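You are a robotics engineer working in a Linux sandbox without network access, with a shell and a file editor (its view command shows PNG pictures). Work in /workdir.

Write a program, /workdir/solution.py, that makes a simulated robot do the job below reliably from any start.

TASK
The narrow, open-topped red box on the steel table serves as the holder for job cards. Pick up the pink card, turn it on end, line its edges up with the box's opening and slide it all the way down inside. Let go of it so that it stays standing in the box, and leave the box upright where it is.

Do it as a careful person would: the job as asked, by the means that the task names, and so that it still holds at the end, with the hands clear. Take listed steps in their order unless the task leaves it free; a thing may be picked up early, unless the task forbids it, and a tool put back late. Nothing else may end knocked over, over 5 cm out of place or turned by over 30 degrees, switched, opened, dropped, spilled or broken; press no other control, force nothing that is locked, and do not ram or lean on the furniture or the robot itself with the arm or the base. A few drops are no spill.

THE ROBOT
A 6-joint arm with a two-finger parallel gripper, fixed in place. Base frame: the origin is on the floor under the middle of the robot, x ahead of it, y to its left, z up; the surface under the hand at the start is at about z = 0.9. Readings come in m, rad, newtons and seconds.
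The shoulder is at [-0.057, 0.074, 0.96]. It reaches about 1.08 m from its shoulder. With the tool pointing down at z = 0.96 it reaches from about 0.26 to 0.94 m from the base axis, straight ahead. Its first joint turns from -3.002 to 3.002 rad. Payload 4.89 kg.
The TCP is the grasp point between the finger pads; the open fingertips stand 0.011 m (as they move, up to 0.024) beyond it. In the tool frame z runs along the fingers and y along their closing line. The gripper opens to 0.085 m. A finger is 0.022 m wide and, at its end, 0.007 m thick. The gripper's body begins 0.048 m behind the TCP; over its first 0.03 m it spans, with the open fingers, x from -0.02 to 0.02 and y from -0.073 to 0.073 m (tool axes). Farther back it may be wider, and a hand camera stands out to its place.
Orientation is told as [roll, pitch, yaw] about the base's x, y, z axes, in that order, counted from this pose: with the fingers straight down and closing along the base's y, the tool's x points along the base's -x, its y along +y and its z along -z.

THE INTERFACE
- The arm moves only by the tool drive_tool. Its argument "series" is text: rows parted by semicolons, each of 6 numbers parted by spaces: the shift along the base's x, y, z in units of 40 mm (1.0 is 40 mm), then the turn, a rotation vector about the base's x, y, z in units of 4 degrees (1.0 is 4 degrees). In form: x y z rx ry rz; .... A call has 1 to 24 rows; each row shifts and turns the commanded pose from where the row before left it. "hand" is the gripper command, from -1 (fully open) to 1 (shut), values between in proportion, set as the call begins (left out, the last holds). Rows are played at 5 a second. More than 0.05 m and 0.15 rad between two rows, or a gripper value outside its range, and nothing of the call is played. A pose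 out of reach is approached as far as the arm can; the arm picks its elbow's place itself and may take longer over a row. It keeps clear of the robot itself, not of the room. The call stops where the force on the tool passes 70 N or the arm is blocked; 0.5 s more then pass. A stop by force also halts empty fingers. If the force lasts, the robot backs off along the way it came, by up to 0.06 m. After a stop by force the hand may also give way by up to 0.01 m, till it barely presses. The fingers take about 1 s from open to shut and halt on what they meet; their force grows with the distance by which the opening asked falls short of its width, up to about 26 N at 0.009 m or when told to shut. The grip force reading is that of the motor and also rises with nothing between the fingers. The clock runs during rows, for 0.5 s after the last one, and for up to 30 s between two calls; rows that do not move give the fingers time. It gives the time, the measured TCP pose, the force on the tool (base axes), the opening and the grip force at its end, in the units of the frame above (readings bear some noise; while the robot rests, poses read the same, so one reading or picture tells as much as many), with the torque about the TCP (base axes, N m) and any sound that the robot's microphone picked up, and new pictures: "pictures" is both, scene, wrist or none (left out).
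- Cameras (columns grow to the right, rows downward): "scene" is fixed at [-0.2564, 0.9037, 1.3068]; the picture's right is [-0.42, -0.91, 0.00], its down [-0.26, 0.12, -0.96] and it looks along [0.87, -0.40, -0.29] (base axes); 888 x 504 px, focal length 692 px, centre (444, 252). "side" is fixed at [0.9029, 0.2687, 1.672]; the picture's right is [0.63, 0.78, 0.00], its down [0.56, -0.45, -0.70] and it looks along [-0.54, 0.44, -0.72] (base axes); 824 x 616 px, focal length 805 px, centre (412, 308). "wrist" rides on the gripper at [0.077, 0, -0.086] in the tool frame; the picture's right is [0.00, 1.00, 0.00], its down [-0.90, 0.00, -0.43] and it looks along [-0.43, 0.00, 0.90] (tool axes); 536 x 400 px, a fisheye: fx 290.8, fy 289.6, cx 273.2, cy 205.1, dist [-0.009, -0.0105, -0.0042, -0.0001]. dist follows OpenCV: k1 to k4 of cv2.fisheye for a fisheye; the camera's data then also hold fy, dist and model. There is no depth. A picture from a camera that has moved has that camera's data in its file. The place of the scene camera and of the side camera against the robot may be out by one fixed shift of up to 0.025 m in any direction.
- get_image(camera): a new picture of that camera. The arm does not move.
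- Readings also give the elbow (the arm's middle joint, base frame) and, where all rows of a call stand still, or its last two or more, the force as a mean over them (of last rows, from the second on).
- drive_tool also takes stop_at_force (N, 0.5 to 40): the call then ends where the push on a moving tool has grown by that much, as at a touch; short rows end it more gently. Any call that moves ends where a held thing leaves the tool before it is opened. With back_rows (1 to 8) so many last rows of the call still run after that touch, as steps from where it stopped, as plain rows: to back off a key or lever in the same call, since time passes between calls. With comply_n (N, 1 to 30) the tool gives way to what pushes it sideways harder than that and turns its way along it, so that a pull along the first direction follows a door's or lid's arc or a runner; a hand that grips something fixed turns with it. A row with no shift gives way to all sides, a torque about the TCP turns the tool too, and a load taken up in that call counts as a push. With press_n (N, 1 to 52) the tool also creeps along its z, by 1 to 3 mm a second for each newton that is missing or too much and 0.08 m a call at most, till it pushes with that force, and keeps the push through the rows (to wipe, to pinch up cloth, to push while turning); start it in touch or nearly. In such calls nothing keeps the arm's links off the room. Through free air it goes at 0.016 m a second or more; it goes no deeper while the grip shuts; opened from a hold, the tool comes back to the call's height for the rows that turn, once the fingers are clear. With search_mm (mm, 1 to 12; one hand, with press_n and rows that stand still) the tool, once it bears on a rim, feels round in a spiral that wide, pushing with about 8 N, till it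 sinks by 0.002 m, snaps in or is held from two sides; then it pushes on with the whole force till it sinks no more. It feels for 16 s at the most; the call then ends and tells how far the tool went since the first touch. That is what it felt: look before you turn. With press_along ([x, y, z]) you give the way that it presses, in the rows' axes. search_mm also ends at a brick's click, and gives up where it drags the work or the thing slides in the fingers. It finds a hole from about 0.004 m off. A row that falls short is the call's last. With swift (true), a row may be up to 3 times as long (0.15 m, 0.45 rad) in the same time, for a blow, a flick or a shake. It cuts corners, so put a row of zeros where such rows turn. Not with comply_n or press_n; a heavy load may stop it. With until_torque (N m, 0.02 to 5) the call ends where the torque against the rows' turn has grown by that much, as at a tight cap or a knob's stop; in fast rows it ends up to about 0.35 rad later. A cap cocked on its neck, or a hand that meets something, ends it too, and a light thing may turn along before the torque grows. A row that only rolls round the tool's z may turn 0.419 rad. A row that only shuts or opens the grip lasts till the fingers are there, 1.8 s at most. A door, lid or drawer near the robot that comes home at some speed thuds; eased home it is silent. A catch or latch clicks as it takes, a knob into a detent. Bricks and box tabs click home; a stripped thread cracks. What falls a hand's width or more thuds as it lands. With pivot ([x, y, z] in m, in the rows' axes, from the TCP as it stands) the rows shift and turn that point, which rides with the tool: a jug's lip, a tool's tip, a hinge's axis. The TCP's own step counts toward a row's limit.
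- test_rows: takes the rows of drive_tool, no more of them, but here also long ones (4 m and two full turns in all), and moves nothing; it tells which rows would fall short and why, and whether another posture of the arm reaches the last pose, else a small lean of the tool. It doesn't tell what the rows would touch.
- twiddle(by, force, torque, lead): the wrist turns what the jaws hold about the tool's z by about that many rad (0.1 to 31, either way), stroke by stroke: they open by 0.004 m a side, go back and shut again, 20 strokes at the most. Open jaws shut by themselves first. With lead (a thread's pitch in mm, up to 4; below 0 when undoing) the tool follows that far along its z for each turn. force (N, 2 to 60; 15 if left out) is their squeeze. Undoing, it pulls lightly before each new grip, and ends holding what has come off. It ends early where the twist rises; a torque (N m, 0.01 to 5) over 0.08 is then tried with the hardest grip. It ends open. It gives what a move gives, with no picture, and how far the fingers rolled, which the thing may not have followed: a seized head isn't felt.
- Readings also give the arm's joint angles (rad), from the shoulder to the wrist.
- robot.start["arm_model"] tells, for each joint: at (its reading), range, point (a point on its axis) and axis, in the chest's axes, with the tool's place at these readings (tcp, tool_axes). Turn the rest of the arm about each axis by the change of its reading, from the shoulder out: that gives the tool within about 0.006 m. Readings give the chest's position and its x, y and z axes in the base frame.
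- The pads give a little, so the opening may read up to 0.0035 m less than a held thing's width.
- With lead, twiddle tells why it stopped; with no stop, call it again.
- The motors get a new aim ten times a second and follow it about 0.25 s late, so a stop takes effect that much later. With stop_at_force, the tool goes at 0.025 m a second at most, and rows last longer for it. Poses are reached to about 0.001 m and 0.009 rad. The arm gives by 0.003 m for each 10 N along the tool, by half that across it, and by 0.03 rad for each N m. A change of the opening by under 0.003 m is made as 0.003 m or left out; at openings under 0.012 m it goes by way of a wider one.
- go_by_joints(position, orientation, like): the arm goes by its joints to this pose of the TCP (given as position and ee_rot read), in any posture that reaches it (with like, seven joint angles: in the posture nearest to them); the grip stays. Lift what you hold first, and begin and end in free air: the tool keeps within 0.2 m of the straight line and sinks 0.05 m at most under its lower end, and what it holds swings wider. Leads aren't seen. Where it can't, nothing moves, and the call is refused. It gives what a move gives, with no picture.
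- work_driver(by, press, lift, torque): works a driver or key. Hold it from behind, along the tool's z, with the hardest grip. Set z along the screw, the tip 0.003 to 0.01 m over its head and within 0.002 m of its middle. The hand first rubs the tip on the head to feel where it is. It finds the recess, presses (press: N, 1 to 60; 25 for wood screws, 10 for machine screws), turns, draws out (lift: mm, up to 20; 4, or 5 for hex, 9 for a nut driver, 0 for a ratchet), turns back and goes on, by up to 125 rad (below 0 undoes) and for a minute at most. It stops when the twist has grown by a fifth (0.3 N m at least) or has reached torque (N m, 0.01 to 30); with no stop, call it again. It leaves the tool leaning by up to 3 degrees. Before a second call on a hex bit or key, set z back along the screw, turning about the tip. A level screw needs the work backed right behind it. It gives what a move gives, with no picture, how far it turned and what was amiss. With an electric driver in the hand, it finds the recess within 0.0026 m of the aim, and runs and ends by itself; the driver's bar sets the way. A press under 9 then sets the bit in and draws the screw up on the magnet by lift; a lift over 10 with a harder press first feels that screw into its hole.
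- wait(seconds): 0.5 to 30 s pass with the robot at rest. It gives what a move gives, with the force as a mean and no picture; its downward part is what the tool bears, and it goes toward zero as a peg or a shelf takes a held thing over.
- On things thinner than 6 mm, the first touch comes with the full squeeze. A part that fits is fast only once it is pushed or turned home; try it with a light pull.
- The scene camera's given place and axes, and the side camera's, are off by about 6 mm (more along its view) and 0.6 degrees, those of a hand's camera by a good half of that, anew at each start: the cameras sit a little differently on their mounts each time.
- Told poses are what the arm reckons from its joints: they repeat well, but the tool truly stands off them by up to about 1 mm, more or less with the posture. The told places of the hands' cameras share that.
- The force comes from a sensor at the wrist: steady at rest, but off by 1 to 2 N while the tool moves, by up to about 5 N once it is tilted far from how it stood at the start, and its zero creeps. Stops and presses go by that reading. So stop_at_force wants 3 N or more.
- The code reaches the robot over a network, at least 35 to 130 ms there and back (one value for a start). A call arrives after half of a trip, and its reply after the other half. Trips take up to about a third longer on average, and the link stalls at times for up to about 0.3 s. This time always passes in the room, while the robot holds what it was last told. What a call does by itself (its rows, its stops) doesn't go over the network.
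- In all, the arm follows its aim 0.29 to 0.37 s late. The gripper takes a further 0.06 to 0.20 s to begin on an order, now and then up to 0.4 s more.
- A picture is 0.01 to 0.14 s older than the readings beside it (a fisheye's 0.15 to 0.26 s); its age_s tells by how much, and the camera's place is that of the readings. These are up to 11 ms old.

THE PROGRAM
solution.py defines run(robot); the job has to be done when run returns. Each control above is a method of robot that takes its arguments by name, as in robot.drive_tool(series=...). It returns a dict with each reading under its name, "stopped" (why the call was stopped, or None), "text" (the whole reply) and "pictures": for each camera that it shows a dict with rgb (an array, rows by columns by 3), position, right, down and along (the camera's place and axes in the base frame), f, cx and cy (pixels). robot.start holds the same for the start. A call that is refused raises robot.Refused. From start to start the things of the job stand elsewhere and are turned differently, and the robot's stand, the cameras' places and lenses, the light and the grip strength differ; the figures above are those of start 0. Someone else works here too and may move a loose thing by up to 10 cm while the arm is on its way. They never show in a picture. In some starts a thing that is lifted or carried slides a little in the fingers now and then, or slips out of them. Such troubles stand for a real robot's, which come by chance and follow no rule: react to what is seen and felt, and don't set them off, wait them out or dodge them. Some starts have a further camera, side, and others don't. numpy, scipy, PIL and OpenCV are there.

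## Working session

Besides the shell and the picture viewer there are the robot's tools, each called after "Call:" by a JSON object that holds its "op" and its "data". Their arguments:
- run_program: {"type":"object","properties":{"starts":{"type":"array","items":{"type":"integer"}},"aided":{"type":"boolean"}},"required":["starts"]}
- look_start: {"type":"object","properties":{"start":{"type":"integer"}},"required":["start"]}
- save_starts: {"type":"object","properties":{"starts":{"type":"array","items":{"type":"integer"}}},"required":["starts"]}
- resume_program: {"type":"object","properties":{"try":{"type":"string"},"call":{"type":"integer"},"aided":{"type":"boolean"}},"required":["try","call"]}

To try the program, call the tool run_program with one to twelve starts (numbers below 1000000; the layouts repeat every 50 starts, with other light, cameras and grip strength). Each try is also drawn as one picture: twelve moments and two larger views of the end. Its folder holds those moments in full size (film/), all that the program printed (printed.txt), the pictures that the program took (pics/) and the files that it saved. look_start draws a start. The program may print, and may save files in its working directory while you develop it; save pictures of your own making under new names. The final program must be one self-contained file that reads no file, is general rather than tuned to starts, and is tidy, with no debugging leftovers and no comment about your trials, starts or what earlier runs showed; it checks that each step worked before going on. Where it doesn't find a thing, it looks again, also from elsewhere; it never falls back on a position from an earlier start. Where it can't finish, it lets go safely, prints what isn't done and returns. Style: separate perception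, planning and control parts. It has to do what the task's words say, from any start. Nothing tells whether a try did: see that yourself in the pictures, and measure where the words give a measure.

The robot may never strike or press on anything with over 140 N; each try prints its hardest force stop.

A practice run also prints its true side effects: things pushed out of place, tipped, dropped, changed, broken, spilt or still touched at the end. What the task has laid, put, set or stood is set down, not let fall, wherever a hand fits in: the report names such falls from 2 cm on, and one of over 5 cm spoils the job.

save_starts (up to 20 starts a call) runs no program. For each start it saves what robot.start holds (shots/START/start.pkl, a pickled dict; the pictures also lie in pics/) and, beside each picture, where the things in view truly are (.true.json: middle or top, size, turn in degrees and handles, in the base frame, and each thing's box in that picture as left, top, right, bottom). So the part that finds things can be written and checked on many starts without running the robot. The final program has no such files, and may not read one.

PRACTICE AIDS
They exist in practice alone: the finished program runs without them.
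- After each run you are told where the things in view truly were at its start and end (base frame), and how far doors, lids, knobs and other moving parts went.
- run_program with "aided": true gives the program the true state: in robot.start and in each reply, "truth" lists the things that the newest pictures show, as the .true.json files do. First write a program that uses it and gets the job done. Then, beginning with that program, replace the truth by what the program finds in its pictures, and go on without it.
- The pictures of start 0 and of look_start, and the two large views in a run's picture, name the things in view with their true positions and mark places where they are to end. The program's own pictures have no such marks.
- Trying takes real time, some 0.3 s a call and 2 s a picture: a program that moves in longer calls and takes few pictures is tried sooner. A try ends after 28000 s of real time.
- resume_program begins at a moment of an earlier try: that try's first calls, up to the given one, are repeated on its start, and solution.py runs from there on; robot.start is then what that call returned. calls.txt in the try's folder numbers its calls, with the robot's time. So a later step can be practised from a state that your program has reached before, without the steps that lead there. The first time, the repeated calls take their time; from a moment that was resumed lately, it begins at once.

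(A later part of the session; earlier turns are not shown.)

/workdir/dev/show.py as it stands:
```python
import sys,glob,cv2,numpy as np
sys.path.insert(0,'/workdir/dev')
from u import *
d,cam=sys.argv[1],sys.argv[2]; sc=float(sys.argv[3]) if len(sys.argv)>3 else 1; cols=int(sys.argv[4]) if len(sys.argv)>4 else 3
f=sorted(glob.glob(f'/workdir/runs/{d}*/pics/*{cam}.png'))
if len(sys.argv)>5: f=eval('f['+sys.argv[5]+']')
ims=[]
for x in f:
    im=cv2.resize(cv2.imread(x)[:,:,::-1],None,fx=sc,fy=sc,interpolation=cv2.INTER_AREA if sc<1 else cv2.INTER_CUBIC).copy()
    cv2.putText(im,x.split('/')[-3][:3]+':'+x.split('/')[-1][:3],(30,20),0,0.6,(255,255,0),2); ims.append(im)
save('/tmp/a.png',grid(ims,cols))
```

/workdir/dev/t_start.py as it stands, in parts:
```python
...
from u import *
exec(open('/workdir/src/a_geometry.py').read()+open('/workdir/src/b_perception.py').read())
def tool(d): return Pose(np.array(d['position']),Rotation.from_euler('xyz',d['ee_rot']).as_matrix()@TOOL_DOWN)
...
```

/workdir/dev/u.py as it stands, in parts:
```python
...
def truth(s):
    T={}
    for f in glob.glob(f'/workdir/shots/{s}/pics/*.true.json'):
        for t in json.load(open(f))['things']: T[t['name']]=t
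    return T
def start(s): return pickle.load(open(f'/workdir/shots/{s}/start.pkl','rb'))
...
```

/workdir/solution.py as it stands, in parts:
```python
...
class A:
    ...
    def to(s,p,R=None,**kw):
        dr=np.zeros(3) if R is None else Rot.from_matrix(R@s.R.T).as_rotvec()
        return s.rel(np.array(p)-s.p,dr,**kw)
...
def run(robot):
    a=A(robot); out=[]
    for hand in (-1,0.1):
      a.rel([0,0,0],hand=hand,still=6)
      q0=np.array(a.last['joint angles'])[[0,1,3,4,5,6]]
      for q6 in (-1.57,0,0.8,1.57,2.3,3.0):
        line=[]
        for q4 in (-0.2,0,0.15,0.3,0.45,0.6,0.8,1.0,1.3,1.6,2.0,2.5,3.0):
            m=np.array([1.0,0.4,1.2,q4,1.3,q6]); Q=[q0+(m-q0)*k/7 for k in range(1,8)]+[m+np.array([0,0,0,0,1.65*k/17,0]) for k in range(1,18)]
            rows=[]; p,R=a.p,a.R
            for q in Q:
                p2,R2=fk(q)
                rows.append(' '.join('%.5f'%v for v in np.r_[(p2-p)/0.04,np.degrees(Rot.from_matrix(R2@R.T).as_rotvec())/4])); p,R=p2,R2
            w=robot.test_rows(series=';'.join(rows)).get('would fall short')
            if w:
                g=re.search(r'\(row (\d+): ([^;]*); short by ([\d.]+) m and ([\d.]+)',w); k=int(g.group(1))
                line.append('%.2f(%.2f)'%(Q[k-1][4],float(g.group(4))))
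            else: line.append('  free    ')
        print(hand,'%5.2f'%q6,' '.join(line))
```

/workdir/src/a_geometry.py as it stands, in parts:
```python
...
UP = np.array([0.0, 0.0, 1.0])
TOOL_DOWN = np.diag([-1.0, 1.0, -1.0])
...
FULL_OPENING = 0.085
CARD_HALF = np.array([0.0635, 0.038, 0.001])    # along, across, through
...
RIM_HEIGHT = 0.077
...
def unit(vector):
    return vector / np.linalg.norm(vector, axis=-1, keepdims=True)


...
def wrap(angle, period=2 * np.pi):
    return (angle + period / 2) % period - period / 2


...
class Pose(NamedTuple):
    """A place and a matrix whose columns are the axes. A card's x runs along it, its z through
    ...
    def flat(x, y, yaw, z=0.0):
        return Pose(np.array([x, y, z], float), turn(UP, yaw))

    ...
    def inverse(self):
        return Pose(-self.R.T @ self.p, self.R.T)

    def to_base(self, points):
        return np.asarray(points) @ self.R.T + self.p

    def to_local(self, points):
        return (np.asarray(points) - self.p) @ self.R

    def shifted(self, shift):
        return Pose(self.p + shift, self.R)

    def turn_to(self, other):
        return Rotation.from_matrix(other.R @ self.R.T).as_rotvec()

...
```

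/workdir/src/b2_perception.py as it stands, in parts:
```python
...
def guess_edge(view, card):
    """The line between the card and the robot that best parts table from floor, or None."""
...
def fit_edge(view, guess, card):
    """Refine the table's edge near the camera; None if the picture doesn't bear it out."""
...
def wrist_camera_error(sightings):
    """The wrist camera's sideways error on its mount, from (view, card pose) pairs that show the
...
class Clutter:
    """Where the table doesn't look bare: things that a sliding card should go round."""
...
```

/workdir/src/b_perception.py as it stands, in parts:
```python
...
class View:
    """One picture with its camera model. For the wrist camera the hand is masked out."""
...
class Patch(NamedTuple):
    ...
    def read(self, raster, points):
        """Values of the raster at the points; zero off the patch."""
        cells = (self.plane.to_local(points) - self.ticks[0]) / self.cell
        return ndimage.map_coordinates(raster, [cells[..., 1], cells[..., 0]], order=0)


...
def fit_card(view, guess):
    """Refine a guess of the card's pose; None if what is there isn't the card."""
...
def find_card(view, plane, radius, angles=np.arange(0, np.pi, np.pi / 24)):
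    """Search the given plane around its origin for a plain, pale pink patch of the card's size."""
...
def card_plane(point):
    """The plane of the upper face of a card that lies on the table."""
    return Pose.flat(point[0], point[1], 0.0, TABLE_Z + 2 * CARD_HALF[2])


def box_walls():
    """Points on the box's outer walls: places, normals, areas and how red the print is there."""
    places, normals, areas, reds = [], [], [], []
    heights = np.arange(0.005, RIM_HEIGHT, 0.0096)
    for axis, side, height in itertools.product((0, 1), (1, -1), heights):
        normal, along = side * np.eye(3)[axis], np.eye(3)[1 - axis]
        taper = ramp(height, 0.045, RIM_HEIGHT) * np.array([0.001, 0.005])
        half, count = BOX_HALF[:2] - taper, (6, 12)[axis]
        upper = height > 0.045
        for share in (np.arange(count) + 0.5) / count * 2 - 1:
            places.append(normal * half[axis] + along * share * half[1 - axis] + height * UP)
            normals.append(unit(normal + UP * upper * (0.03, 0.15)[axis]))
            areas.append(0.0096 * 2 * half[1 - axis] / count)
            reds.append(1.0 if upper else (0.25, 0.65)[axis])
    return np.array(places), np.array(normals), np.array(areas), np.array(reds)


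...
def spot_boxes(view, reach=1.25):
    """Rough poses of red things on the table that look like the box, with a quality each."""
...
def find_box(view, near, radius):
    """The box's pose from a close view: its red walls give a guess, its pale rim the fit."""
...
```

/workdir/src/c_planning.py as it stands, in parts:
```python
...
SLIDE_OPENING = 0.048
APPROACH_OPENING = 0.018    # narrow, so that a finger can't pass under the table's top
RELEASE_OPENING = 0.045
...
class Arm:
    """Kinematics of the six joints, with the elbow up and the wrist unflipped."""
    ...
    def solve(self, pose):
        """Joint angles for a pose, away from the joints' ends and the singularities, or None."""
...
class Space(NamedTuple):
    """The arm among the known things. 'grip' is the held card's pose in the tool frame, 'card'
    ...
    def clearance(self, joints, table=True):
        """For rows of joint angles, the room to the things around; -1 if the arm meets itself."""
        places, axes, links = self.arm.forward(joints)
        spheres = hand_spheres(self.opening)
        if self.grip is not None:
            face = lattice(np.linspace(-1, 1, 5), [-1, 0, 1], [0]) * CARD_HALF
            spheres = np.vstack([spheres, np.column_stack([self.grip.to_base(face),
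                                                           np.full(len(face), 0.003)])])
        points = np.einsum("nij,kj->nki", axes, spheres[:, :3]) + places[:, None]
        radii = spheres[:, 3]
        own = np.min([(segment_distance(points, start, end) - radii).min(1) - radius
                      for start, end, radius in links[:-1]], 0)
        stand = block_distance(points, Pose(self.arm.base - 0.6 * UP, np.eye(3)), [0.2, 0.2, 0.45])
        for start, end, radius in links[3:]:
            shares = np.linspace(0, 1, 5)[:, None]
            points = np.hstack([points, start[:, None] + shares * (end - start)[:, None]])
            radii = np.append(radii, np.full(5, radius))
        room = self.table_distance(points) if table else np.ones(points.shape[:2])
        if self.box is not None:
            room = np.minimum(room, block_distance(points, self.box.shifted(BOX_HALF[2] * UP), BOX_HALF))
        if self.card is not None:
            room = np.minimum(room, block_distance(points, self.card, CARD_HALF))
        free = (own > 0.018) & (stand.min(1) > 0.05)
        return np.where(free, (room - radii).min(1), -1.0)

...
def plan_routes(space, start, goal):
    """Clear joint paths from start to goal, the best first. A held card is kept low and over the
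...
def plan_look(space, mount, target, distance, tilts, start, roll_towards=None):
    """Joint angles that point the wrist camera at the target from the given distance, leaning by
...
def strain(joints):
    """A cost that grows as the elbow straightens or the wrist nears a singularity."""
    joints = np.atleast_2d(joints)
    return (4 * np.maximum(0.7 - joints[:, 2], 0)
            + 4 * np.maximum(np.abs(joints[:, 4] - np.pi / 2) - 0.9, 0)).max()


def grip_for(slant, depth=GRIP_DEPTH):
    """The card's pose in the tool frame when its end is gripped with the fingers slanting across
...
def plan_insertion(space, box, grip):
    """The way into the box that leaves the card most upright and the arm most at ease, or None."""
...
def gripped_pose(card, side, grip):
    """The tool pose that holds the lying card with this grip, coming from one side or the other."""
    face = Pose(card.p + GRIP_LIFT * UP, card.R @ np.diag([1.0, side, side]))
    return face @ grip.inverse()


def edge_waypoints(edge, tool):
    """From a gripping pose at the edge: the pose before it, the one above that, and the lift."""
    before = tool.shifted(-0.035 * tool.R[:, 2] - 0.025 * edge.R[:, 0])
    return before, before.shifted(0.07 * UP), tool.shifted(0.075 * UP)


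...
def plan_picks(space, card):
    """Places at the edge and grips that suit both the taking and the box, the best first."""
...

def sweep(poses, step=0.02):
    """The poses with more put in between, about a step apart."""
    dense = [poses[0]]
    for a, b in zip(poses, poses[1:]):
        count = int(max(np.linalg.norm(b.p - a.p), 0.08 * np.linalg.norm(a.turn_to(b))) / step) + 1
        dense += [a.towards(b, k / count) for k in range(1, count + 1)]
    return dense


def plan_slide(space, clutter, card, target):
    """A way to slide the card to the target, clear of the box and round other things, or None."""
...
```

View /workdir/start0/pics/000_scene.png

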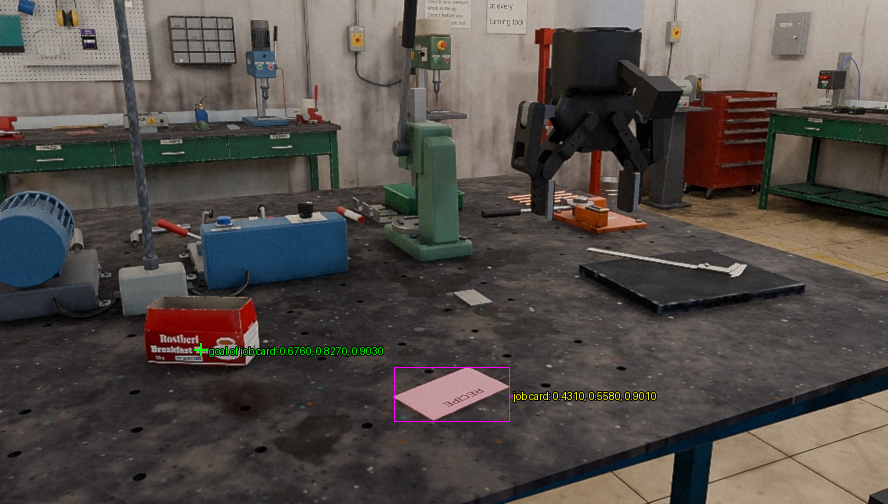

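View /workdir/start0/pics/000_side.png

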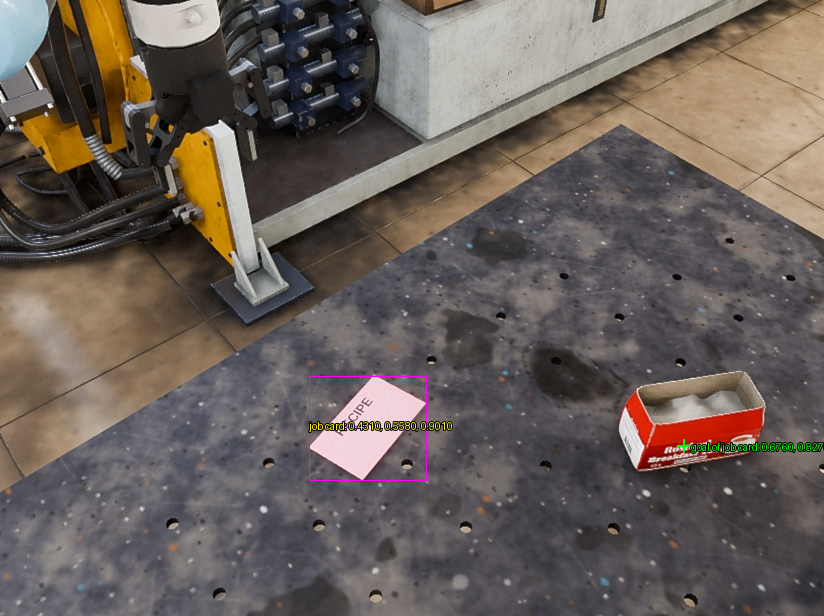

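View /workdir/start0/pics/000_wrist.png

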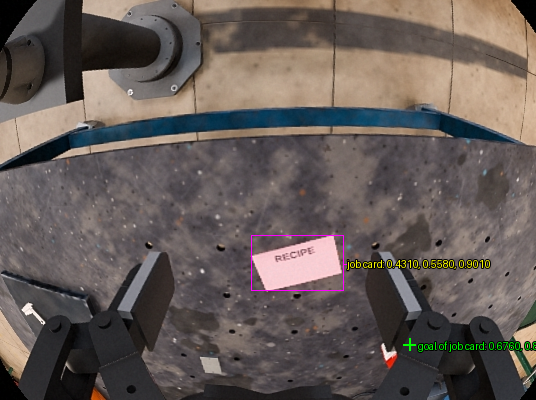

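```bash
cd /workdir; cat > dev/t_layout.py <<'E'
import sys; sys.path.insert(0,'/workdir/dev')
from u import *
for s in range(30):
    T=truth(s); d=start(s); line='%2d tcp %s'%(s,np.round(d['position'][:2],2))
    for n in ('job card','tea box','steel setting plate','type plate'):
        t=T.get(n)
        line+=' | %s'%(('%.3f %.3f %4.0f'%(*t.get('centre',t.get('top'))[:2],t['yaw'])) if t else '-')
    print(line, list(d['pictures']), [n for n in T if n not in ('job card','tea box','steel setting plate','type plate')])
print(start(0).keys()); print(start(0)['arm_model'])
E
python3 dev/t_layout.py
```

```text
 0 tcp [0.23 0.52] | 0.431 0.558  107 | 0.676 0.827   62 | - | - ['scene', 'wrist', 'side'] []
 1 tcp [0.52 0.13] | 0.299 0.314  -72 | 0.530 0.412   86 | 0.517 -0.166   -4 | 0.600 0.237    0 ['scene', 'wrist', 'side'] ['vernier caliper', 'caliper slide']
 2 tcp [0.38 0.41] | 0.417 0.570  -99 | 0.541 0.905   20 | 0.448 0.077   -4 | 0.530 0.480    0 ['scene', 'wrist', 'side'] []
 3 tcp [0.23 0.52] | 0.283 0.598  121 | 0.710 0.724 -141 | - | 0.600 0.529    0 ['scene', 'wrist', 'side'] []
 4 tcp [ 0.56 -0.01] | 0.479 0.494 -166 | 0.706 0.519  -10 | 0.517 -0.009   -4 | - ['scene', 'wrist', 'side'] ['vernier caliper', 'caliper slide']
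 5 tcp [0.28 0.49] | 0.493 0.241  144 | 0.342 0.514    8 | - | 0.600 0.346    0 ['scene', 'wrist', 'side'] []
 6 tcp [0.44 0.17] | 0.669 0.093  125 | 0.580 0.614 -167 | - | 0.700 0.223    0 ['scene', 'wrist', 'side'] []
 7 tcp [0.29 0.46] | 0.593 0.369   21 | 0.745 0.527  -20 | - | - ['scene', 'wrist', 'side'] []
 8 tcp [0.41 0.23] | 0.342 0.367  120 | 0.619 0.521 -165 | 0.567 -0.068   -4 | 0.650 0.335    0 ['scene', 'wrist', 'side'] ['vernier caliper', 'caliper slide']
 9 tcp [0.29 0.37] | 0.393 0.548  -17 | - | - | - ['scene', 'wrist', 'side'] []
10 tcp [ 0.53 -0.17] | 0.598 -0.216  118 | 0.786 0.290  119 | - | 0.849 -0.170    0 ['scene', 'wrist', 'side'] []
11 tcp [0.55 0.12] | 0.345 0.382 -167 | 0.410 0.554   39 | 0.517 -0.012   -4 | 0.600 0.390    0 ['scene', 'wrist', 'side'] ['vernier caliper', 'caliper slide']
12 tcp [0.41 0.19] | 0.422 0.256  -12 | 0.569 0.711   51 | 0.596 0.027   -4 | - ['scene', 'wrist', 'side'] ['caliper slide', 'vernier caliper']
13 tcp [-0.01  0.55] | 0.422 0.444 -153 | 0.583 0.724   55 | - | - ['scene', 'wrist', 'side'] []
14 tcp [0.44 0.34] | 0.317 0.512  -72 | 0.403 0.734  -90 | - | 0.600 0.370    0 ['scene', 'wrist', 'side'] []
15 tcp [-0.07  0.47] | 0.339 0.311   75 | 0.343 0.703   38 | - | - ['scene', 'wrist', 'side'] []
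16 tcp [0.56 0.11] | 0.353 0.543    0 | 0.625 0.709   92 | 0.448 0.027   -4 | 0.531 0.430    0 ['scene', 'wrist', 'side'] ['vernier caliper', 'caliper slide']
17 tcp [0.05 0.47] | 0.435 0.255   13 | - | - | - ['scene', 'wrist', 'side'] []
18 tcp [0.42 0.37] | 0.388 0.443  115 | 0.635 0.878  -91 | - | - ['scene', 'wrist', 'side'] []
19 tcp [0.43 0.2 ] | 0.514 0.458 -172 | 0.420 0.907  142 | 0.517 0.129   -4 | - ['scene', 'wrist', 'side'] ['caliper slide', 'vernier caliper']
20 tcp [0.54 0.15] | 0.515 0.640  124 | 0.768 0.613  -42 | 0.706 0.027   -4 | 0.788 0.430    0 ['scene', 'wrist', 'side'] ['caliper slide', 'vernier caliper']
21 tcp [0.43 0.28] | 0.444 0.564 -120 | 0.465 0.788   56 | 0.567 0.188   -4 | - ['scene', 'wrist', 'side'] ['caliper slide', 'vernier caliper']
22 tcp [0.2 0.5] | 0.460 0.305  149 | - | - | - ['scene', 'wrist', 'side'] []
23 tcp [ 0.47 -0.01] | 0.632 0.033  -95 | 0.847 0.060  -87 | 0.448 -0.283  -49 | - ['scene', 'wrist', 'side'] ['caliper slide', 'vernier caliper']
24 tcp [ 0.53 -0.18] | 0.433 -0.293  -66 | 0.843 0.158 -160 | - | 0.750 -0.208    0 ['scene', 'wrist', 'side'] []
25 tcp [0.23 0.42] | 0.405 0.370 -128 | 0.415 0.686 -159 | - | - ['scene', 'wrist', 'side'] []
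26 tcp [0.26 0.39] | 0.365 0.627   73 | 0.651 0.630 -141 | - | - ['scene', 'wrist', 'side'] []
27 tcp [0.43 0.19] | 0.481 0.303   62 | 0.569 0.642   24 | 0.517 -0.134   -4 | 0.600 0.268    0 ['scene', 'wrist', 'side'] ['vernier caliper']
28 tcp [ 0.5  -0.26] | 0.522 -0.076  -26 | - | - | 0.800 -0.234    0 ['scene', 'wrist', 'side'] []
29 tcp [-0.04  0.43] | 0.460 0.439 -178 | 0.372 0.631  139 | - | - ['scene', 'wrist', 'side'] []
dict_keys(['stopped', 'text', 'time_s', 'position', 'ee_rot', 'ft_force', 'moment', 'gripper_width', 'gripper_force', 'joint angles', 'elbow', 'chest position', 'chest axes', 'pictures', 'arm_model'])
{'at': [1.00653, 0.08744, 0.0, 1.39103, 1.47882, 1.5708, 1.00636], 'range': [[-2.96706, 2.96706], [-1.65806, 1.95477], [0.0, 0.0], [0.03491, 2.86234], [-1.15192, 4.76475], [-2.96706, 2.96706], [-3.05433, 3.05433]], 'point': [[0.06, 0.0, 0.0], [-0.0566, 0.0738, 0.0], [-0.0566, 0.0738, 0.0], [0.0739, 0.0351, 0.4234], [0.2827, 0.3649, 0.4595], [0.1754, 0.4328, 0.4595], [0.2289, 0.5174, 0.3595]], 'axis': [[0.0, 0.0, 1.0], [-0.8449, 0.5349, 0.0], [0.0, 0.0, 0.0], [-0.8449, 0.5349, 0.0], [0.8449, -0.5349, 0.0], [-0.5349, -0.8449, -0.0002], [0.0001, 0.0002, -1.0]], 'slides': [False, False, False, False, False, False, False], 'tcp': [0.2289, 0.5174, 0.2175], 'tool_axes': [[-1.0, 0.0, -0.0001], [0.0, 1.0, 0.0002], [0.0001, 0.0002, -1.0]]}
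```

```bash
cd /workdir; cat > src/d_control.py <<'E'
# ======================================================================================
# Control
# ======================================================================================

ATTEMPTS = 6
PRESS_FORCE = 15.0
TOUCH_FORCE = 4.0
STILL = np.zeros(6)


class Setback(Exception):
    """A step didn't work."""


class Mover:
    """Plays paths on the robot and keeps its latest readings."""

    def __init__(self, robot):
        self.robot = robot
        self.arm = Arm(robot.start)
        self.opening = FULL_OPENING
        self._note(robot.start)

    def _note(self, reply):
        axes = Rotation.from_euler("xyz", reply["ee_rot"]).as_matrix() @ TOOL_DOWN
        self.tool = Pose(np.array(reply["position"]), axes)
        self.joints = np.array(reply["joint angles"])[self.arm.moving]
        self.force = np.array(reply["ft_force"])
        self.width = reply["gripper_width"]
        return reply["stopped"]

    def _rows(self, poses, shift, angle):
        """Rows from where the tool stands through the poses, none longer than the given steps."""
        dense = sweep([self.tool, *poses], shift / 4, angle / 4)
        rows, last = [], dense[0]
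        for pose, following in zip(dense[1:], [*dense[2:], None]):
            if (following is None or np.linalg.norm(following.p - last.p) > shift
                    or np.linalg.norm(last.turn_to(following)) > angle):
                rows.append(np.append((pose.p - last.p) / 0.04, last.turn_to(pose) / np.radians(4)))
                last = pose
        return rows

    @staticmethod
    def _series(rows):
        return ";".join(" ".join(f"{value:.5f}" for value in row) for row in rows)

    def _play(self, rows, **options):
        """Play the rows; returns why the robot stopped early, or None."""
        for first in range(0, len(rows), 24):
            reply = self.robot.drive_tool(series=self._series(rows[first:first + 24]), **options)
            if self._note(reply):
                return reply["stopped"]
        return None

    def can_follow(self, poses):
        """Whether the robot itself finds the poses in reach."""
        rows = self._rows(poses, 0.04, 0.13)
        if len(rows) > 24:
            rows = self._rows(poses, 0.04 * len(rows) / 17, 0.13 * len(rows) / 17)[:24]
        return not self.robot.test_rows(series=self._series(rows)).get("would fall short")

    def move(self, *poses, shift=0.03, angle=0.1):
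        """Go through the poses in free air."""
        stopped = self._play(self._rows(poses, shift, angle) + [STILL])
        if stopped:
            raise Setback(f"a move was stopped ({stopped})")
        if (np.linalg.norm(poses[-1].p - self.tool.p) > 0.012
                or np.linalg.norm(self.tool.turn_to(poses[-1])) > 0.06):
            raise Setback("the arm fell short of a pose")

    def feel(self, *poses, shift=0.003):
        """Go slowly through the poses; True if something was touched on the way."""
        return bool(self._play(self._rows(poses, shift, 0.02), stop_at_force=TOUCH_FORCE))

    def press(self, *poses):
        """Push along the fingers, while going through the poses if there are any."""
        rows = self._rows(poses, 0.008, 0.05) + [STILL] if poses else [STILL] * 6
        stopped = self._play(rows, press_n=PRESS_FORCE)
        if stopped:
            raise Setback(f"sliding was stopped ({stopped})")

    def set_opening(self, opening):
        self.opening = opening
        self._play([STILL] * 6, hand=1 - 2 * opening / FULL_OPENING)

    def rest(self):
        self._note(self.robot.wait(seconds=0.5))


class Eyes:
    """The cameras, with what has been learnt of how they sit."""

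    def __init__(self, robot, mover):
        self.robot, self.mover = robot, mover
        pictures = robot.start["pictures"]
        self.shifts = {name: np.zeros(3) for name in pictures if name != "wrist"}
        self.wrist_error = np.zeros(3)
        self.mount = mover.tool.inverse() @ View(pictures["wrist"]).pose

    def _picture(self, name):
        return self.robot.get_image(camera=name)["pictures"][name]

    def wrist_view(self, picture):
        shift = self.mover.tool.R @ self.mount.R @ self.wrist_error
        return View(picture, shift, self.mover.tool, self.mover.width)

    def wrist(self):
        self.mover.rest()
        return self.wrist_view(self._picture("wrist"))

    def fixed(self):
        for name, shift in self.shifts.items():
            yield View(self._picture(name), shift)


class Job:
    """The steps of the job. Each checks its outcome and raises Setback if it didn't work."""

    def __init__(self, robot):
        self.robot = robot
        self.mover = Mover(robot)
        self.eyes = Eyes(robot, self.mover)
        self.card = self.box = self.edge = self.grip = None

    @property
    def space(self):
        return Space(self.mover.arm, self.mover.opening, self.edge, self.box, self.card, self.grip)

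    def travel(self, goals):
        """Go to the first of the joint goals that a clear route leads to."""
        arm = self.mover.arm
        for goal in goals[:8]:
            for route in itertools.islice(plan_routes(self.space, self.mover.joints, goal), 3):
                poses = [arm.pose(joints) for joints in route]
                if self.mover.can_follow(poses):
                    return self.mover.move(*poses, shift=0.04, angle=0.13)
        raise Setback("no clear route was found")

    def travel_to(self, pose):
        goal = self.mover.arm.solve(pose)
        self.travel([] if goal is None else [goal])

    def look_at(self, target, distance, tilts, roll_towards=None):
        self.travel(plan_look(self.space, self.eyes.mount, target, distance, tilts,
                              self.mover.joints, roll_towards))
        return self.eyes.wrist()

    def spot_things(self):
        pictures = self.robot.start["pictures"]
        views = [self.eyes.wrist_view(pictures["wrist"])]
        views += [View(pictures[name]) for name in self.eyes.shifts]
        cards = (find_card(view, card_plane([0.5, 0.25]), 0.8) for view in views)
        self.card = lying(next(card for card in cards if card).pose)
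        self.box = max((box for view in views for box in spot_boxes(view)), key=lambda box: box[1])[0]

    def survey(self):
        outward = -unit(self.card.p * [1, 1, 0])
        sightings = []
        for facing in (-outward, outward):
            view = self.look_at(self.card.p - 0.04 * facing, 0.3, (0.0, 0.2), facing)
            found = find_card(view, card_plane(self.card.p), 0.15)
            if not found:
                raise Setback("the card isn't where it was")
            self.card = lying(found.pose)
            sightings.append((view, found.pose))
        self.eyes.wrist_error += wrist_camera_error(sightings)
        view = self.eyes.wrist()
        self.card = lying(fit_card(view, found.pose).pose)
        self.edge = guess_edge(view, self.card)
        if self.edge is None:
            raise Setback("the table's edge wasn't found")
        self.measure_edge(self.card.p)
        self.clutter = Clutter([view for view, _ in sightings], self.card, self.edge)

    def measure_edge(self, near):
        spot = self.edge.to_base([0.06, self.edge.to_local(near)[1], 0.0])
        view = self.look_at(spot, 0.25, (0.0, 0.2), -self.edge.R[:, 0])
        edge = fit_edge(view, self.edge, self.card)
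        if edge is None:
            raise Setback("the table's edge wasn't found")
        self.edge = edge
        return view

    def measure_box(self):
        view = self.look_at(self.box.p + RIM_HEIGHT * UP, 0.27, (0.45, 0.65, 0.85))
        box = find_box(view, self.box.p, 0.12)
        if box is None:
            raise Setback("the box isn't where it was")
        self.box = box

    def see_card(self, guess):
        found = fit_card(self.eyes.wrist(), guess.shifted(CARD_HALF[2] * UP))
        if not found:
            raise Setback("the card isn't under the fingers")
        self.card = lying(found.pose)

    def slide_to_edge(self):
        for pick in plan_picks(self.space, self.card)[:20]:
            slide = plan_slide(self.space, self.clutter, self.card, pick.card)
            if slide:
                break
        else:
            raise Setback("no way to the table's edge was found")
        self.pick = pick
        self.mover.set_opening(SLIDE_OPENING)
        tool = slide.cards[0] @ slide.hold
        self.travel_to(tool.shifted(0.06 * UP))
        self.see_card(slide.cards[0])
        tool = self.card @ slide.hold
        self.mover.move(tool.shifted(0.012 * UP))
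        if not self.mover.feel(tool.shifted(-0.008 * UP), shift=0.002):
            raise Setback("the fingers didn't touch the card")
        self.mover.press()
        for goal in slide.cards[1:]:
            if np.linalg.norm(goal.p - self.card.p) < 0.005 and abs(wrap(goal.yaw - self.card.yaw)) < 0.05:
                continue
            hold = self.card.inverse() @ self.mover.tool
            self.mover.press(*[pose @ hold for pose in sweep([self.card, goal])])
            self.see_card(self.mover.tool @ hold.inverse())
        self.mover.move(self.mover.tool.shifted(0.012 * UP), shift=0.003)
        self.mover.move(self.mover.tool.shifted(0.05 * UP))

    def take(self):
        view = self.measure_edge(self.card.p)
        self.card = lying(fit_card(view, self.card.shifted(CARD_HALF[2] * UP)).pose)
        grip = grip_for(self.pick.slant)
        tool = gripped_pose(self.card, self.pick.side, grip)
        before, above, lifted = edge_waypoints(self.edge, tool)
        self.mover.set_opening(APPROACH_OPENING)
        self.travel_to(above)
        self.mover.move(before, shift=0.015)
        if self.mover.feel(tool):
            raise Setback("the fingers met something at the table's edge")
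        self.mover.set_opening(0.0)
        self.card, self.grip = None, grip
        self.eyes.wrist()
        self.mover.move(lifted, shift=0.012)
        self.eyes.wrist()

    def insert(self):
        plan = plan_insertion(self.space, self.box, self.grip)
        self.travel_to(plan.poses[0])
        self.eyes.wrist()
        list(self.eyes.fixed())
        self.mover.feel(*plan.poses[1:], plan.poses[-1].shifted(-0.01 * UP), shift=0.004)
        self.eyes.wrist()
        list(self.eyes.fixed())
        self.mover.set_opening(RELEASE_OPENING)
        self.grip = None
        self.mover.move(*plan.retreat, shift=0.012)
        self.eyes.wrist()
        list(self.eyes.fixed())

    def attempt(self):
        self.spot_things()
        self.survey()
        self.measure_box()
        self.slide_to_edge()
        self.take()
        self.insert()


def run(robot):
    try:
        Job(robot).attempt()
    except Setback as setback:
        print(f"Not done: {setback}.")
E
python3 - <<'E'
import re
p='/workdir/src/c_planning.py'; s=open(p).read()
s=s.replace('''def sweep(poses, step=0.02):
    """The poses with more put in between, about a step apart."""
    dense = [poses[0]]
    for a, b in zip(poses, poses[1:]):
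        count = int(max(np.linalg.norm(b.p - a.p), 0.08 * np.linalg.norm(a.turn_to(b))) / step) + 1
''','''def sweep(poses, shift=0.02, angle=0.25):
    """The poses with more put in between, at most a shift and an angle apart."""
    dense = [poses[0]]
    for a, b in zip(poses, poses[1:]):
        count = int(max(np.linalg.norm(b.p - a.p) / shift, np.linalg.norm(a.turn_to(b)) / angle)) + 1
''')
s=s.replace('''        free = (own > 0.018) & (stand.min(1) > 0.05)
''','''        joints = np.atleast_2d(joints)
        folded = np.interp(joints[:, 3], [-0.2, 0.0, 0.15, 0.3, 0.45, 0.6], [1.7, 1.9, 2.2, 2.35, 2.5, 2.62])
        free = (own > 0.018) & (stand.min(1) > 0.05) & (joints[:, 4] < folded)
''')
open(p,'w').write(s)
p='/workdir/src/b_perception.py'; s=open(p).read()
s=s.replace('''def box_walls():''','''def lying(face):
    """The pose of a lying card's middle, from that of its upper face."""
    return face.shifted(-CARD_HALF[2] * UP)


def box_walls():''')
open(p,'w').write(s)
E
cat > dev/hooks.py <<'E'


# ---- DEV HOOKS ----
import time as _time, pickle as _pickle, traceback as _tb
np.set_printoptions(precision=4, suppress=True, linewidth=200)
_T = {}
_LOG = []
class _Proxy:
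    def __init__(s, robot):
        s._r = robot; s.start = robot.start; s.Refused = robot.Refused; s._last = {}; s._t = 0; s._n = 0
        s._truth(robot.start)
    def _truth(s, r):
        for t in r.get('truth') or []:
            if t['name'] in ('job card', 'tea box'):
                c = np.array(t.get('centre', t.get('top')))
                key = (*np.round(c, 4), round(t['yaw'], 1), t.get('tilt'))
                _T[t['name']] = t
                if s._last.get(t['name']) != key:
                    s._last[t['name']] = key
                    print('      TRUE', t['name'], c, 'yaw', t['yaw'], 'tilt', t.get('tilt'), t.get('foot_top_z'))
    def __getattr__(s, name):
        f = getattr(s._r, name)
        def g(**kw):
            r = f(**kw); s._n += 1
            if name == 'drive_tool':
                o = {k: round(v, 2) for k, v in kw.items() if k != 'series'}
                print('    #%d t%.1f rows%d' % (s._n, r['time_s'], kw['series'].count(';') + 1), o or '', r['position'], 'F', r['ft_force'], 'w', r['gripper_width'], r['gripper_force'], r['stopped'] or '', r.get('sound') or '')
            elif name == 'test_rows' and r.get('would fall short'):
                print('    #%d test_rows:' % s._n, str(r['would fall short'])[:200])
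            elif name == 'get_image':
                print('    #%d picture' % s._n, kw['camera'])
                _LOG.append(dict(n=s._n, cam=kw['camera'], state=s._state, truth=r.get('truth'), step=list(_STACK), pic=r['pictures'][kw['camera']],
                                 job={k: (None if getattr(_JOB[0], k, None) is None else tuple(getattr(_JOB[0], k))) for k in ('card', 'box', 'edge', 'grip')}, werr=np.array(_JOB[0].eyes.wrist_error)))
            if 'position' in r:
                s._state = {k: r[k] for k in ('position', 'ee_rot', 'gripper_width', 'joint angles', 'time_s')}
            s._truth(r)
            return r
        return g
_STACK = []; _JOB = [None]
def _err(P, name):
    t = _T.get(name)
    if P is None: return '-'
    if t is None: return '%s %.1f' % (P.p, np.degrees(P.yaw))
    c = np.array(t.get('centre', t.get('top')))
    return 'err %.1f %.1f mm %.1f deg' % (*(1000 * (P.p - c)[:2]), np.degrees(wrap(P.yaw - np.radians(t['yaw']), np.pi)))
def _wrap(name):
    f = getattr(Job, name)
    def g(self, *a, **k):
        _JOB[0] = self; t0 = _time.process_time(); _STACK.append(name)
        if name not in _QUIET: print('>' * len(_STACK), name)
        try:
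            return f(self, *a, **k)
        finally:
            if name not in _QUIET:
                e = self.edge
                print('<' * len(_STACK), name, 'cpu %.1f' % (_time.process_time() - t0), '| card', _err(self.card, 'job card'), '| box', _err(self.box, 'tea box'),
                      '| edge', '-' if e is None else '%.4f %.2f' % (e.p @ e.R[:, 0], np.degrees(e.yaw)),
                      '' if e is None or self.card is None else 'depth %.4f' % e.to_local(self.card.p)[0], '| werr', 1000 * self.eyes.wrist_error[:2])
            _STACK.pop()
    setattr(Job, name, g)
_QUIET = ('travel', 'travel_to', 'look_at')
for _n, _f in list(vars(Job).items()):
    if callable(_f) and not _n.startswith('_') and not isinstance(_f, (staticmethod, property)):
        _wrap(_n)
def _show(name, fmt):
    f = globals()[name]
    def g(*a, **k):
        r = f(*a, **k)
        if r is not None:
            print('   ', name, fmt(r, a))
        return r
    globals()[name] = g
_show('plan_slide', lambda r, a: 'cost %.2f hold %.0f ' % (r.cost, np.degrees(r.hold.yaw)) + ' '.join('(%.3f %.3f %.0f)' % (*c.p[:2], np.degrees(c.yaw)) for c in r.cards))
_show('plan_picks', lambda r, a: '%d ' % len(r) + ' '.join('(c%.2f y%.2f yaw%.0f sl%.0f s%d)' % (p.cost, p.card.p[1], np.degrees(p.card.yaw), np.degrees(p.slant), p.side) for p in r[:3]))
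_run = run
def run(robot):
    try:
        _run(_Proxy(robot))
    except Exception:
        print(_tb.format_exc())
    finally:
        for e in _LOG:
            ok, e['pic']['rgb'] = cv2.imencode('.png', np.ascontiguousarray(e['pic']['rgb']))
        _pickle.dump(dict(log=_LOG, start={k: v for k, v in robot.start.items()}), open('log.pkl', 'wb'))
E
cat > build.sh <<'E'
#!/bin/bash
cd /workdir
python3 - "$1" <<'P'
import sys
parts=[open('src/'+f).read().strip('\n') for f in ('a_geometry.py','b_perception.py','b2_perception.py','c_planning.py','d_control.py')]
s='\n\n\n'.join(parts)+'\n'
open('dev/lib.py','w').write(s)
open('solution.py','w').write(s+(open('dev/hooks.py').read() if sys.argv[1]!='final' else ''))
P
python3 -c "import ast;ast.parse(open('/workdir/solution.py').read())"
E
chmod +x build.sh; ./build.sh dev
cat > dev/t_picks.py <<'E'
import sys,time; sys.path.insert(0,'/workdir/dev')
from u import *
from lib import *
for s in range(30):
    d=start(s); T=truth(s); c=T['job card']; b=T.get('tea box'); arm=Arm(d)
    card=Pose.flat(*c['centre'][:2],np.radians(c['yaw']),0.901)
    if b: box=Pose.flat(*b.get('top',b.get('centre'))[:2],np.radians(b['yaw']),0.9)
    else: box=max((x for k in ('scene','side') for x in spot_boxes(View(d['pictures'][k]))),key=lambda x:x[1])[0]
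    m=Mover(type('R',(),{'start':d})); v=View(d['pictures']['wrist'],0.0,m.tool,0.085)
    edge=guess_edge(v,card)
    if edge is None: print(s,'no edge'); continue
    sp=Space(arm,0.048,edge,box,card); t0=time.time()
    P=plan_picks(sp,card); t1=time.time()
    sl=None
    for k,p in enumerate(P[:20]):
        sl=plan_slide(sp,Clutter([],card,edge),card,p.card)
        if sl: break
    print(s,'edge %.3f %.0f'%(edge.p@edge.R[:,0],np.degrees(edge.yaw)),'card',card.p[:2],len(P),'%.1fs %.1fs'%(t1-t0,time.time()-t1),k if P else '', ('c%.2f y%.2f yaw%.0f sl%.0f s%d'%(p.cost,p.card.p[1],np.degrees(p.card.yaw),np.degrees(p.slant),p.side)) if P else '', sl and '%.2f'%sl.cost,flush=True)
E
python3 dev/t_picks.py
```

```text
0 edge 0.205 1 card [0.431 0.558] 117 0.7s 0.1s 0 c0.44 y0.51 yaw1 sl62 s-1 1.29
1 no edge
2 edge 0.265 3 card [0.417 0.57 ] 94 0.6s 0.1s 0 c2.06 y0.48 yaw3 sl62 s-1 1.29
3 edge 0.075 0 card [0.283 0.598] 107 0.7s 0.1s 0 c1.87 y0.48 yaw0 sl70 s-1 1.26
4 no edge
5 edge 0.240 2 card [0.493 0.241] 62 0.5s 5.9s 8 c0.46 y0.39 yaw2 sl52 s-1 1.26
6 edge 0.345 2 card [0.669 0.093] 120 0.6s 9.8s 10 c0.97 y0.32 yaw2 sl70 s-1 1.72
7 edge 0.250 2 card [0.593 0.369] 87 0.5s 0.8s 1 c0.17 y0.40 yaw2 sl52 s-1 1.04
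8 edge 0.315 2 card [0.342 0.367] 67 0.5s 0.1s 0 c0.23 y0.37 yaw2 sl62 s-1 0.79
9 edge 0.270 2 card [0.393 0.548] 93 0.5s 0.1s 0 c0.29 y0.46 yaw2 sl52 s-1 0.69
10 edge 0.315 4 card [ 0.598 -0.216] 155 0.7s 4.8s 6 c0.26 y-0.31 yaw4 sl52 s1 1.36
11 no edge
12 edge 0.250 7 card [0.422 0.256] 111 0.6s 8.0s 14 c1.76 y0.43 yaw7 sl52 s-1 1.06
13 edge 0.230 1 card [0.422 0.444] 100 0.6s 0.1s 0 c0.06 y0.44 yaw1 sl52 s-1 0.72
14 edge 0.265 4 card [0.317 0.512] 94 0.5s 0.1s 0 c0.17 y0.47 yaw4 sl52 s-1 1.01
15 edge 0.280 2 card [0.339 0.311] 56 0.4s 8.6s 19 c0.68 y0.39 yaw-10 sl52 s-1 None
16 no edge
17 edge 0.245 2 card [0.435 0.255] 95 0.6s 2.0s 4 c0.94 y0.41 yaw-10 sl42 s-1 1.01
18 edge 0.270 5 card [0.388 0.443] 87 0.6s 0.1s 0 c1.67 y0.43 yaw5 sl70 s-1 1.02
19 edge 0.250 6 card [0.514 0.458] 92 0.7s 0.1s 0 c3.79 y0.43 yaw6 sl52 s-1 0.72
20 no edge
21 edge 0.315 2 card [0.444 0.564] 76 0.5s 0.1s 0 c1.77 y0.48 yaw2 sl70 s-1 1.05
22 edge 0.265 4 card [0.46  0.305] 91 0.6s 2.3s 3 c0.45 y0.41 yaw4 sl52 s-1 1.06
23 edge 0.155 -45 card [0.632 0.033] 104 0.6s 0.1s 0 c0.12 y0.21 yaw-45 sl42 s-1 1.06
24 edge 0.330 8 card [ 0.433 -0.293] 180 0.7s 0.1s 0 c0.06 y-0.30 yaw8 sl52 s1 0.86
25 edge 0.300 2 card [0.405 0.37 ] 52 0.4s 0.1s 0 c0.23 y0.37 yaw2 sl62 s-1 0.76
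26 edge 0.240 3 card [0.365 0.627] 101 0.6s 0.1s 0 c1.87 y0.50 yaw3 sl70 s-1 1.25
27 edge 0.260 5 card [0.481 0.303] 95 0.5s 5.9s 8 c0.45 y0.40 yaw5 sl52 s-1 1.32
28 edge 0.430 2 card [ 0.522 -0.076] 168 0.7s 4.4s 6 c0.26 y-0.16 yaw2 sl52 s1 0.67
29 edge 0.240 2 card [0.46  0.439] 85 0.6s 0.1s 0 c1.12 y0.43 yaw-10 sl42 s-1 0.66
```

Call:
{"op": "run_program", "data": {"starts": [50], "aided": true}}

```text
start 50: the program ran to its end; ended at 57 s after 40 calls; force stops 0; side effects: none; picture: runs/010_start50/film.png
truly, at the start (base frame, m): job card middle [0.431, 0.558, 0.901], turned 107.0 degrees; tea box top [0.676, 0.827, 0.903], turned 62.0 degrees
truly, at the end (base frame, m): job card middle [0.25, 0.47, 0.901], turned -177.0 degrees; tea box top [0.676, 0.827, 0.903], turned 62.0 degrees
truly, parts that move: fixture test button slides from 0 (shut) to 5 (open) mm: -0 at the start, -0 to -0 on the way, -0 at the end; fixture power switch turns from 0 (shut) to 90 (open) degrees: 0 at the start, 0 to 0 on the way, 0 at the end
w 62.0 tilt 0 [0.9, 0.978]
>>> see_card
      TRUE job card [0.435 0.491 0.901] yaw 107.0 tilt 0 [0.9, 0.902]
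      TRUE tea box [0.676 0.827 0.903] yaw 62.0 tilt None None
      TRUE tea box [0.676 0.827 0.939] yaw 62.0 tilt 0 [0.9, 0.978]
    #29 picture wrist
      TRUE tea box [0.676 0.827 0.903] yaw 62.0 tilt None None
      TRUE tea box [0.676 0.827 0.939] yaw 62.0 tilt 0 [0.9, 0.978]
<<< see_card cpu 0.0 | card err 1.3 -1.0 mm 0.4 deg | box err 1.4 0.8 mm 0.2 deg | edge 0.2588 2.86 depth 0.2014 | werr [-0.4304  0.2155]
    #30 t43.5 rows19 {'press_n': 15.0} [0.3034, 0.461, 0.9233] F [4.2, 0.1, 14.5] w 0.0488 5.0  
      TRUE job card [0.298 0.482 0.901] yaw 107.0 tilt 0 [0.9, 0.902]
      TRUE tea box [0.676 0.827 0.903] yaw 62.0 tilt None None
>>> see_card
    #32 picture wrist
<<< see_card cpu 0.0 | card err 1.3 -1.5 mm 0.3 deg | box err 1.4 0.8 mm 0.2 deg | edge 0.2588 2.86 depth 0.0642 | werr [-0.4304  0.2155]
    #33 t50.1 rows24 {'press_n': 15.0} [0.3136, 0.467, 0.9235] F [-1.0, 0.1, 15.5] w 0.0484 3.5  
      TRUE job card [0.292 0.468 0.901] yaw 174.0 tilt 0 [0.9, 0.902]
    #34 t51.6 rows4 {'press_n': 15.0} [0.3137, 0.4691, 0.9232] F [-1.2, -0.4, 15.0] w 0.0484 2.8  
      TRUE job card [0.292 0.467 0.901] yaw -178.0 tilt 0 [0.9, 0.902]
>>> see_card
      TRUE job card [0.293 0.467 0.901] yaw -178.0 tilt 0 [0.9, 0.902]
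    #36 picture wrist
<<< see_card cpu 0.0 | card err 1.0 0.6 mm 0.3 deg | box err 1.4 0.8 mm 0.2 deg | edge 0.2588 2.86 depth 0.0582 | werr [-0.4304  0.2155]
    #37 t54.8 rows7 {'press_n': 15.0} [0.2732, 0.4706, 0.9235] F [4.0, -0.9, 14.7] w 0.0484 2.6  
      TRUE job card [0.252 0.469 0.901] yaw -177.0 tilt 0 [0.9, 0.902]
>>> see_card
    #39 picture wrist
<<< see_card cpu 0.0 | card err 1.1 0.7 mm -0.1 deg | box err 1.4 0.8 mm 0.2 deg | edge 0.2588 2.86 depth 0.0174 | werr [-0.4304  0.2155]
    #40 t57.2 rows6  [0.271, 0.4697, 0.928] F [0.0, -0.1, -0.4] w 0.0472 0.1 stopped in row 5: the held thing left the tool; the commanded pose is now the measured one 
      TRUE job card [0.25  0.47  0.901] yaw -177.0 tilt 0 [0.9, 0.903]
<< slide_to_edge cpu 0.9 | card err 3.1 -0.3 mm -0.1 deg | box err 1.4 0.8 mm 0.2 deg | edge 0.2588 2.86 depth 0.0174 | werr [-0.4304  0.2155]
< attempt cpu 2.9 | card err 3.1 -0.3 mm -0.1 deg | box err 1.4 0.8 mm 0.2 deg | edge 0.2588 2.86 depth 0.0174 | werr [-0.4304  0.2155]
Not done: a move was stopped (stopped in row 5: the held thing left the tool; the commanded pose is now the measured one).
```

```bash
cd /workdir; grep -v "tea box" runs/010*/printed.txt | head -60 | cut -c1-220; python3 dev/show.py 010 wrist 0.85 4
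```

```text
      TRUE job card [0.431 0.558 0.901] yaw 107.0 tilt 0 [0.9, 0.902]
> attempt
>> spot_things
<< spot_things cpu 1.2 | card err -0.8 0.6 mm 0.2 deg | box err -2.0 -0.0 mm -3.4 deg | edge -  | werr [0. 0.]
>> survey
    #2 t6.1 rows20  [0.3811, 0.4628, 1.0909] F [-0.1, 1.8, 0.4] w 0.0852 0.0  
    #4 picture wrist
    #6 t12.1 rows20  [0.491, 0.5893, 1.0988] F [-0.9, -0.5, 0.2] w 0.0852 0.1  
    #8 picture wrist
    #10 picture wrist
>>> measure_edge
    #12 t16.5 rows6  [0.3571, 0.5734, 1.04] F [-0.1, -0.6, -0.4] w 0.0852 0.0  
    #14 picture wrist
<<< measure_edge cpu 0.1 | card err 0.9 -0.1 mm 0.2 deg | box err -2.0 -0.0 mm -3.4 deg | edge 0.2588 2.86 depth 0.2005 | werr [-0.4304  0.2155]
<< survey cpu 0.4 | card err 0.9 -0.1 mm 0.2 deg | box err -2.0 -0.0 mm -3.4 deg | edge 0.2588 2.86 depth 0.2005 | werr [-0.4304  0.2155]
>> measure_box
    #16 t21.4 rows15  [0.6528, 0.7199, 1.1107] F [-0.3, 2.5, -0.1] w 0.0852 0.1  
    #18 picture wrist
<< measure_box cpu 0.4 | card err 0.9 -0.1 mm 0.2 deg | box err 1.4 0.8 mm 0.2 deg | edge 0.2588 2.86 depth 0.2005 | werr [-0.4304  0.2155]
>> slide_to_edge
    plan_picks 81 (c0.57 y0.47 yaw3 sl70 s-1) (c0.59 y0.47 yaw3 sl62 s-1) (c0.67 y0.43 yaw3 sl70 s-1)
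    plan_slide cost 1.31 hold 180 (0.432 0.558 -73) (0.435 0.488 -73) (0.295 0.481 -73) (0.296 0.471 3) (0.252 0.469 3)
    #19 t26.0 rows6 {'hand': -0.13} [0.6526, 0.72, 1.1107] F [-0.1, 2.6, -0.1] w 0.0484 0.1  
    #21 t28.8 rows10  [0.438, 0.5388, 0.9837] F [0.0, -0.2, 0.0] w 0.0484 0.1  
>>> see_card
    #23 picture wrist
<<< see_card cpu 0.0 | card err 1.6 -1.2 mm 0.2 deg | box err 1.4 0.8 mm 0.2 deg | edge 0.2588 2.86 depth 0.2010 | werr [-0.4304  0.2155]
    #24 t31.2 rows3  [0.4384, 0.5378, 0.935] F [-0.2, -0.2, 0.2] w 0.0484 0.1  
    #25 t33.3 rows10 {'stop_at_force': 4.0} [0.4385, 0.5376, 0.924] F [0.1, -0.3, 1.0] w 0.0484 0.2 stopped in row 8: the force on the tool changed by as much as was asked; the commanded pose now lies on the row's line, 
    #26 t35.2 rows6 {'press_n': 15.0} [0.4388, 0.5377, 0.9236] F [-1.4, -1.8, 15.1] w 0.0492 2.5  
    #27 t37.9 rows10 {'press_n': 15.0} [0.4419, 0.4713, 0.9236] F [-0.8, 3.7, 13.5] w 0.0492 4.0  
      TRUE job card [0.435 0.492 0.901] yaw 107.0 tilt 0 [0.9, 0.902]
>>> see_card
      TRUE job card [0.435 0.491 0.901] yaw 107.0 tilt 0 [0.9, 0.902]
    #29 picture wrist
<<< see_card cpu 0.0 | card err 1.3 -1.0 mm 0.4 deg | box err 1.4 0.8 mm 0.2 deg | edge 0.2588 2.86 depth 0.2014 | werr [-0.4304  0.2155]
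    #30 t43.5 rows19 {'press_n': 15.0} [0.3034, 0.461, 0.9233] F [4.2, 0.1, 14.5] w 0.0488 5.0  
      TRUE job card [0.298 0.482 0.901] yaw 107.0 tilt 0 [0.9, 0.902]
>>> see_card
    #32 picture wrist
<<< see_card cpu 0.0 | card err 1.3 -1.5 mm 0.3 deg | box err 1.4 0.8 mm 0.2 deg | edge 0.2588 2.86 depth 0.0642 | werr [-0.4304  0.2155]
    #33 t50.1 rows24 {'press_n': 15.0} [0.3136, 0.467, 0.9235] F [-1.0, 0.1, 15.5] w 0.0484 3.5  
      TRUE job card [0.292 0.468 0.901] yaw 174.0 tilt 0 [0.9, 0.902]
    #34 t51.6 rows4 {'press_n': 15.0} [0.3137, 0.4691, 0.9232] F [-1.2, -0.4, 15.0] w 0.0484 2.8  
      TRUE job card [0.292 0.467 0.901] yaw -178.0 tilt 0 [0.9, 0.902]
>>> see_card
      TRUE job card [0.293 0.467 0.901] yaw -178.0 tilt 0 [0.9, 0.902]
    #36 picture wrist
<<< see_card cpu 0.0 | card err 1.0 0.6 mm 0.3 deg | box err 1.4 0.8 mm 0.2 deg | edge 0.2588 2.86 depth 0.0582 | werr [-0.4304  0.2155]
    #37 t54.8 rows7 {'press_n': 15.0} [0.2732, 0.4706, 0.9235] F [4.0, -0.9, 14.7] w 0.0484 2.6  
      TRUE job card [0.252 0.469 0.901] yaw -177.0 tilt 0 [0.9, 0.902]
>>> see_card
    #39 picture wrist
<<< see_card cpu 0.0 | card err 1.1 0.7 mm -0.1 deg | box err 1.4 0.8 mm 0.2 deg | edge 0.2588 2.86 depth 0.0174 | werr [-0.4304  0.2155]
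    #40 t57.2 rows6  [0.271, 0.4697, 0.928] F [0.0, -0.1, -0.4] w 0.0472 0.1 stopped in row 5: the held thing left the tool; the commanded pose is now the measured one 
      TRUE job card [0.25  0.47  0.901] yaw -177.0 tilt 0 [0.9, 0.903]
<< slide_to_edge cpu 0.9 | card err 3.1 -0.3 mm -0.1 deg | box err 1.4 0.8 mm 0.2 deg | edge 0.2588 2.86 depth 0.0174 | werr [-0.4304  0.2155]
< attempt cpu 2.9 | card err 3.1 -0.3 mm -0.1 deg | box err 1.4 0.8 mm 0.2 deg | edge 0.2588 2.86 depth 0.0174 | werr [-0.4304  0.2155]
Not done: a move was stopped (stopped in row 5: the held thing left the tool; the commanded pose is now the measured one).
```

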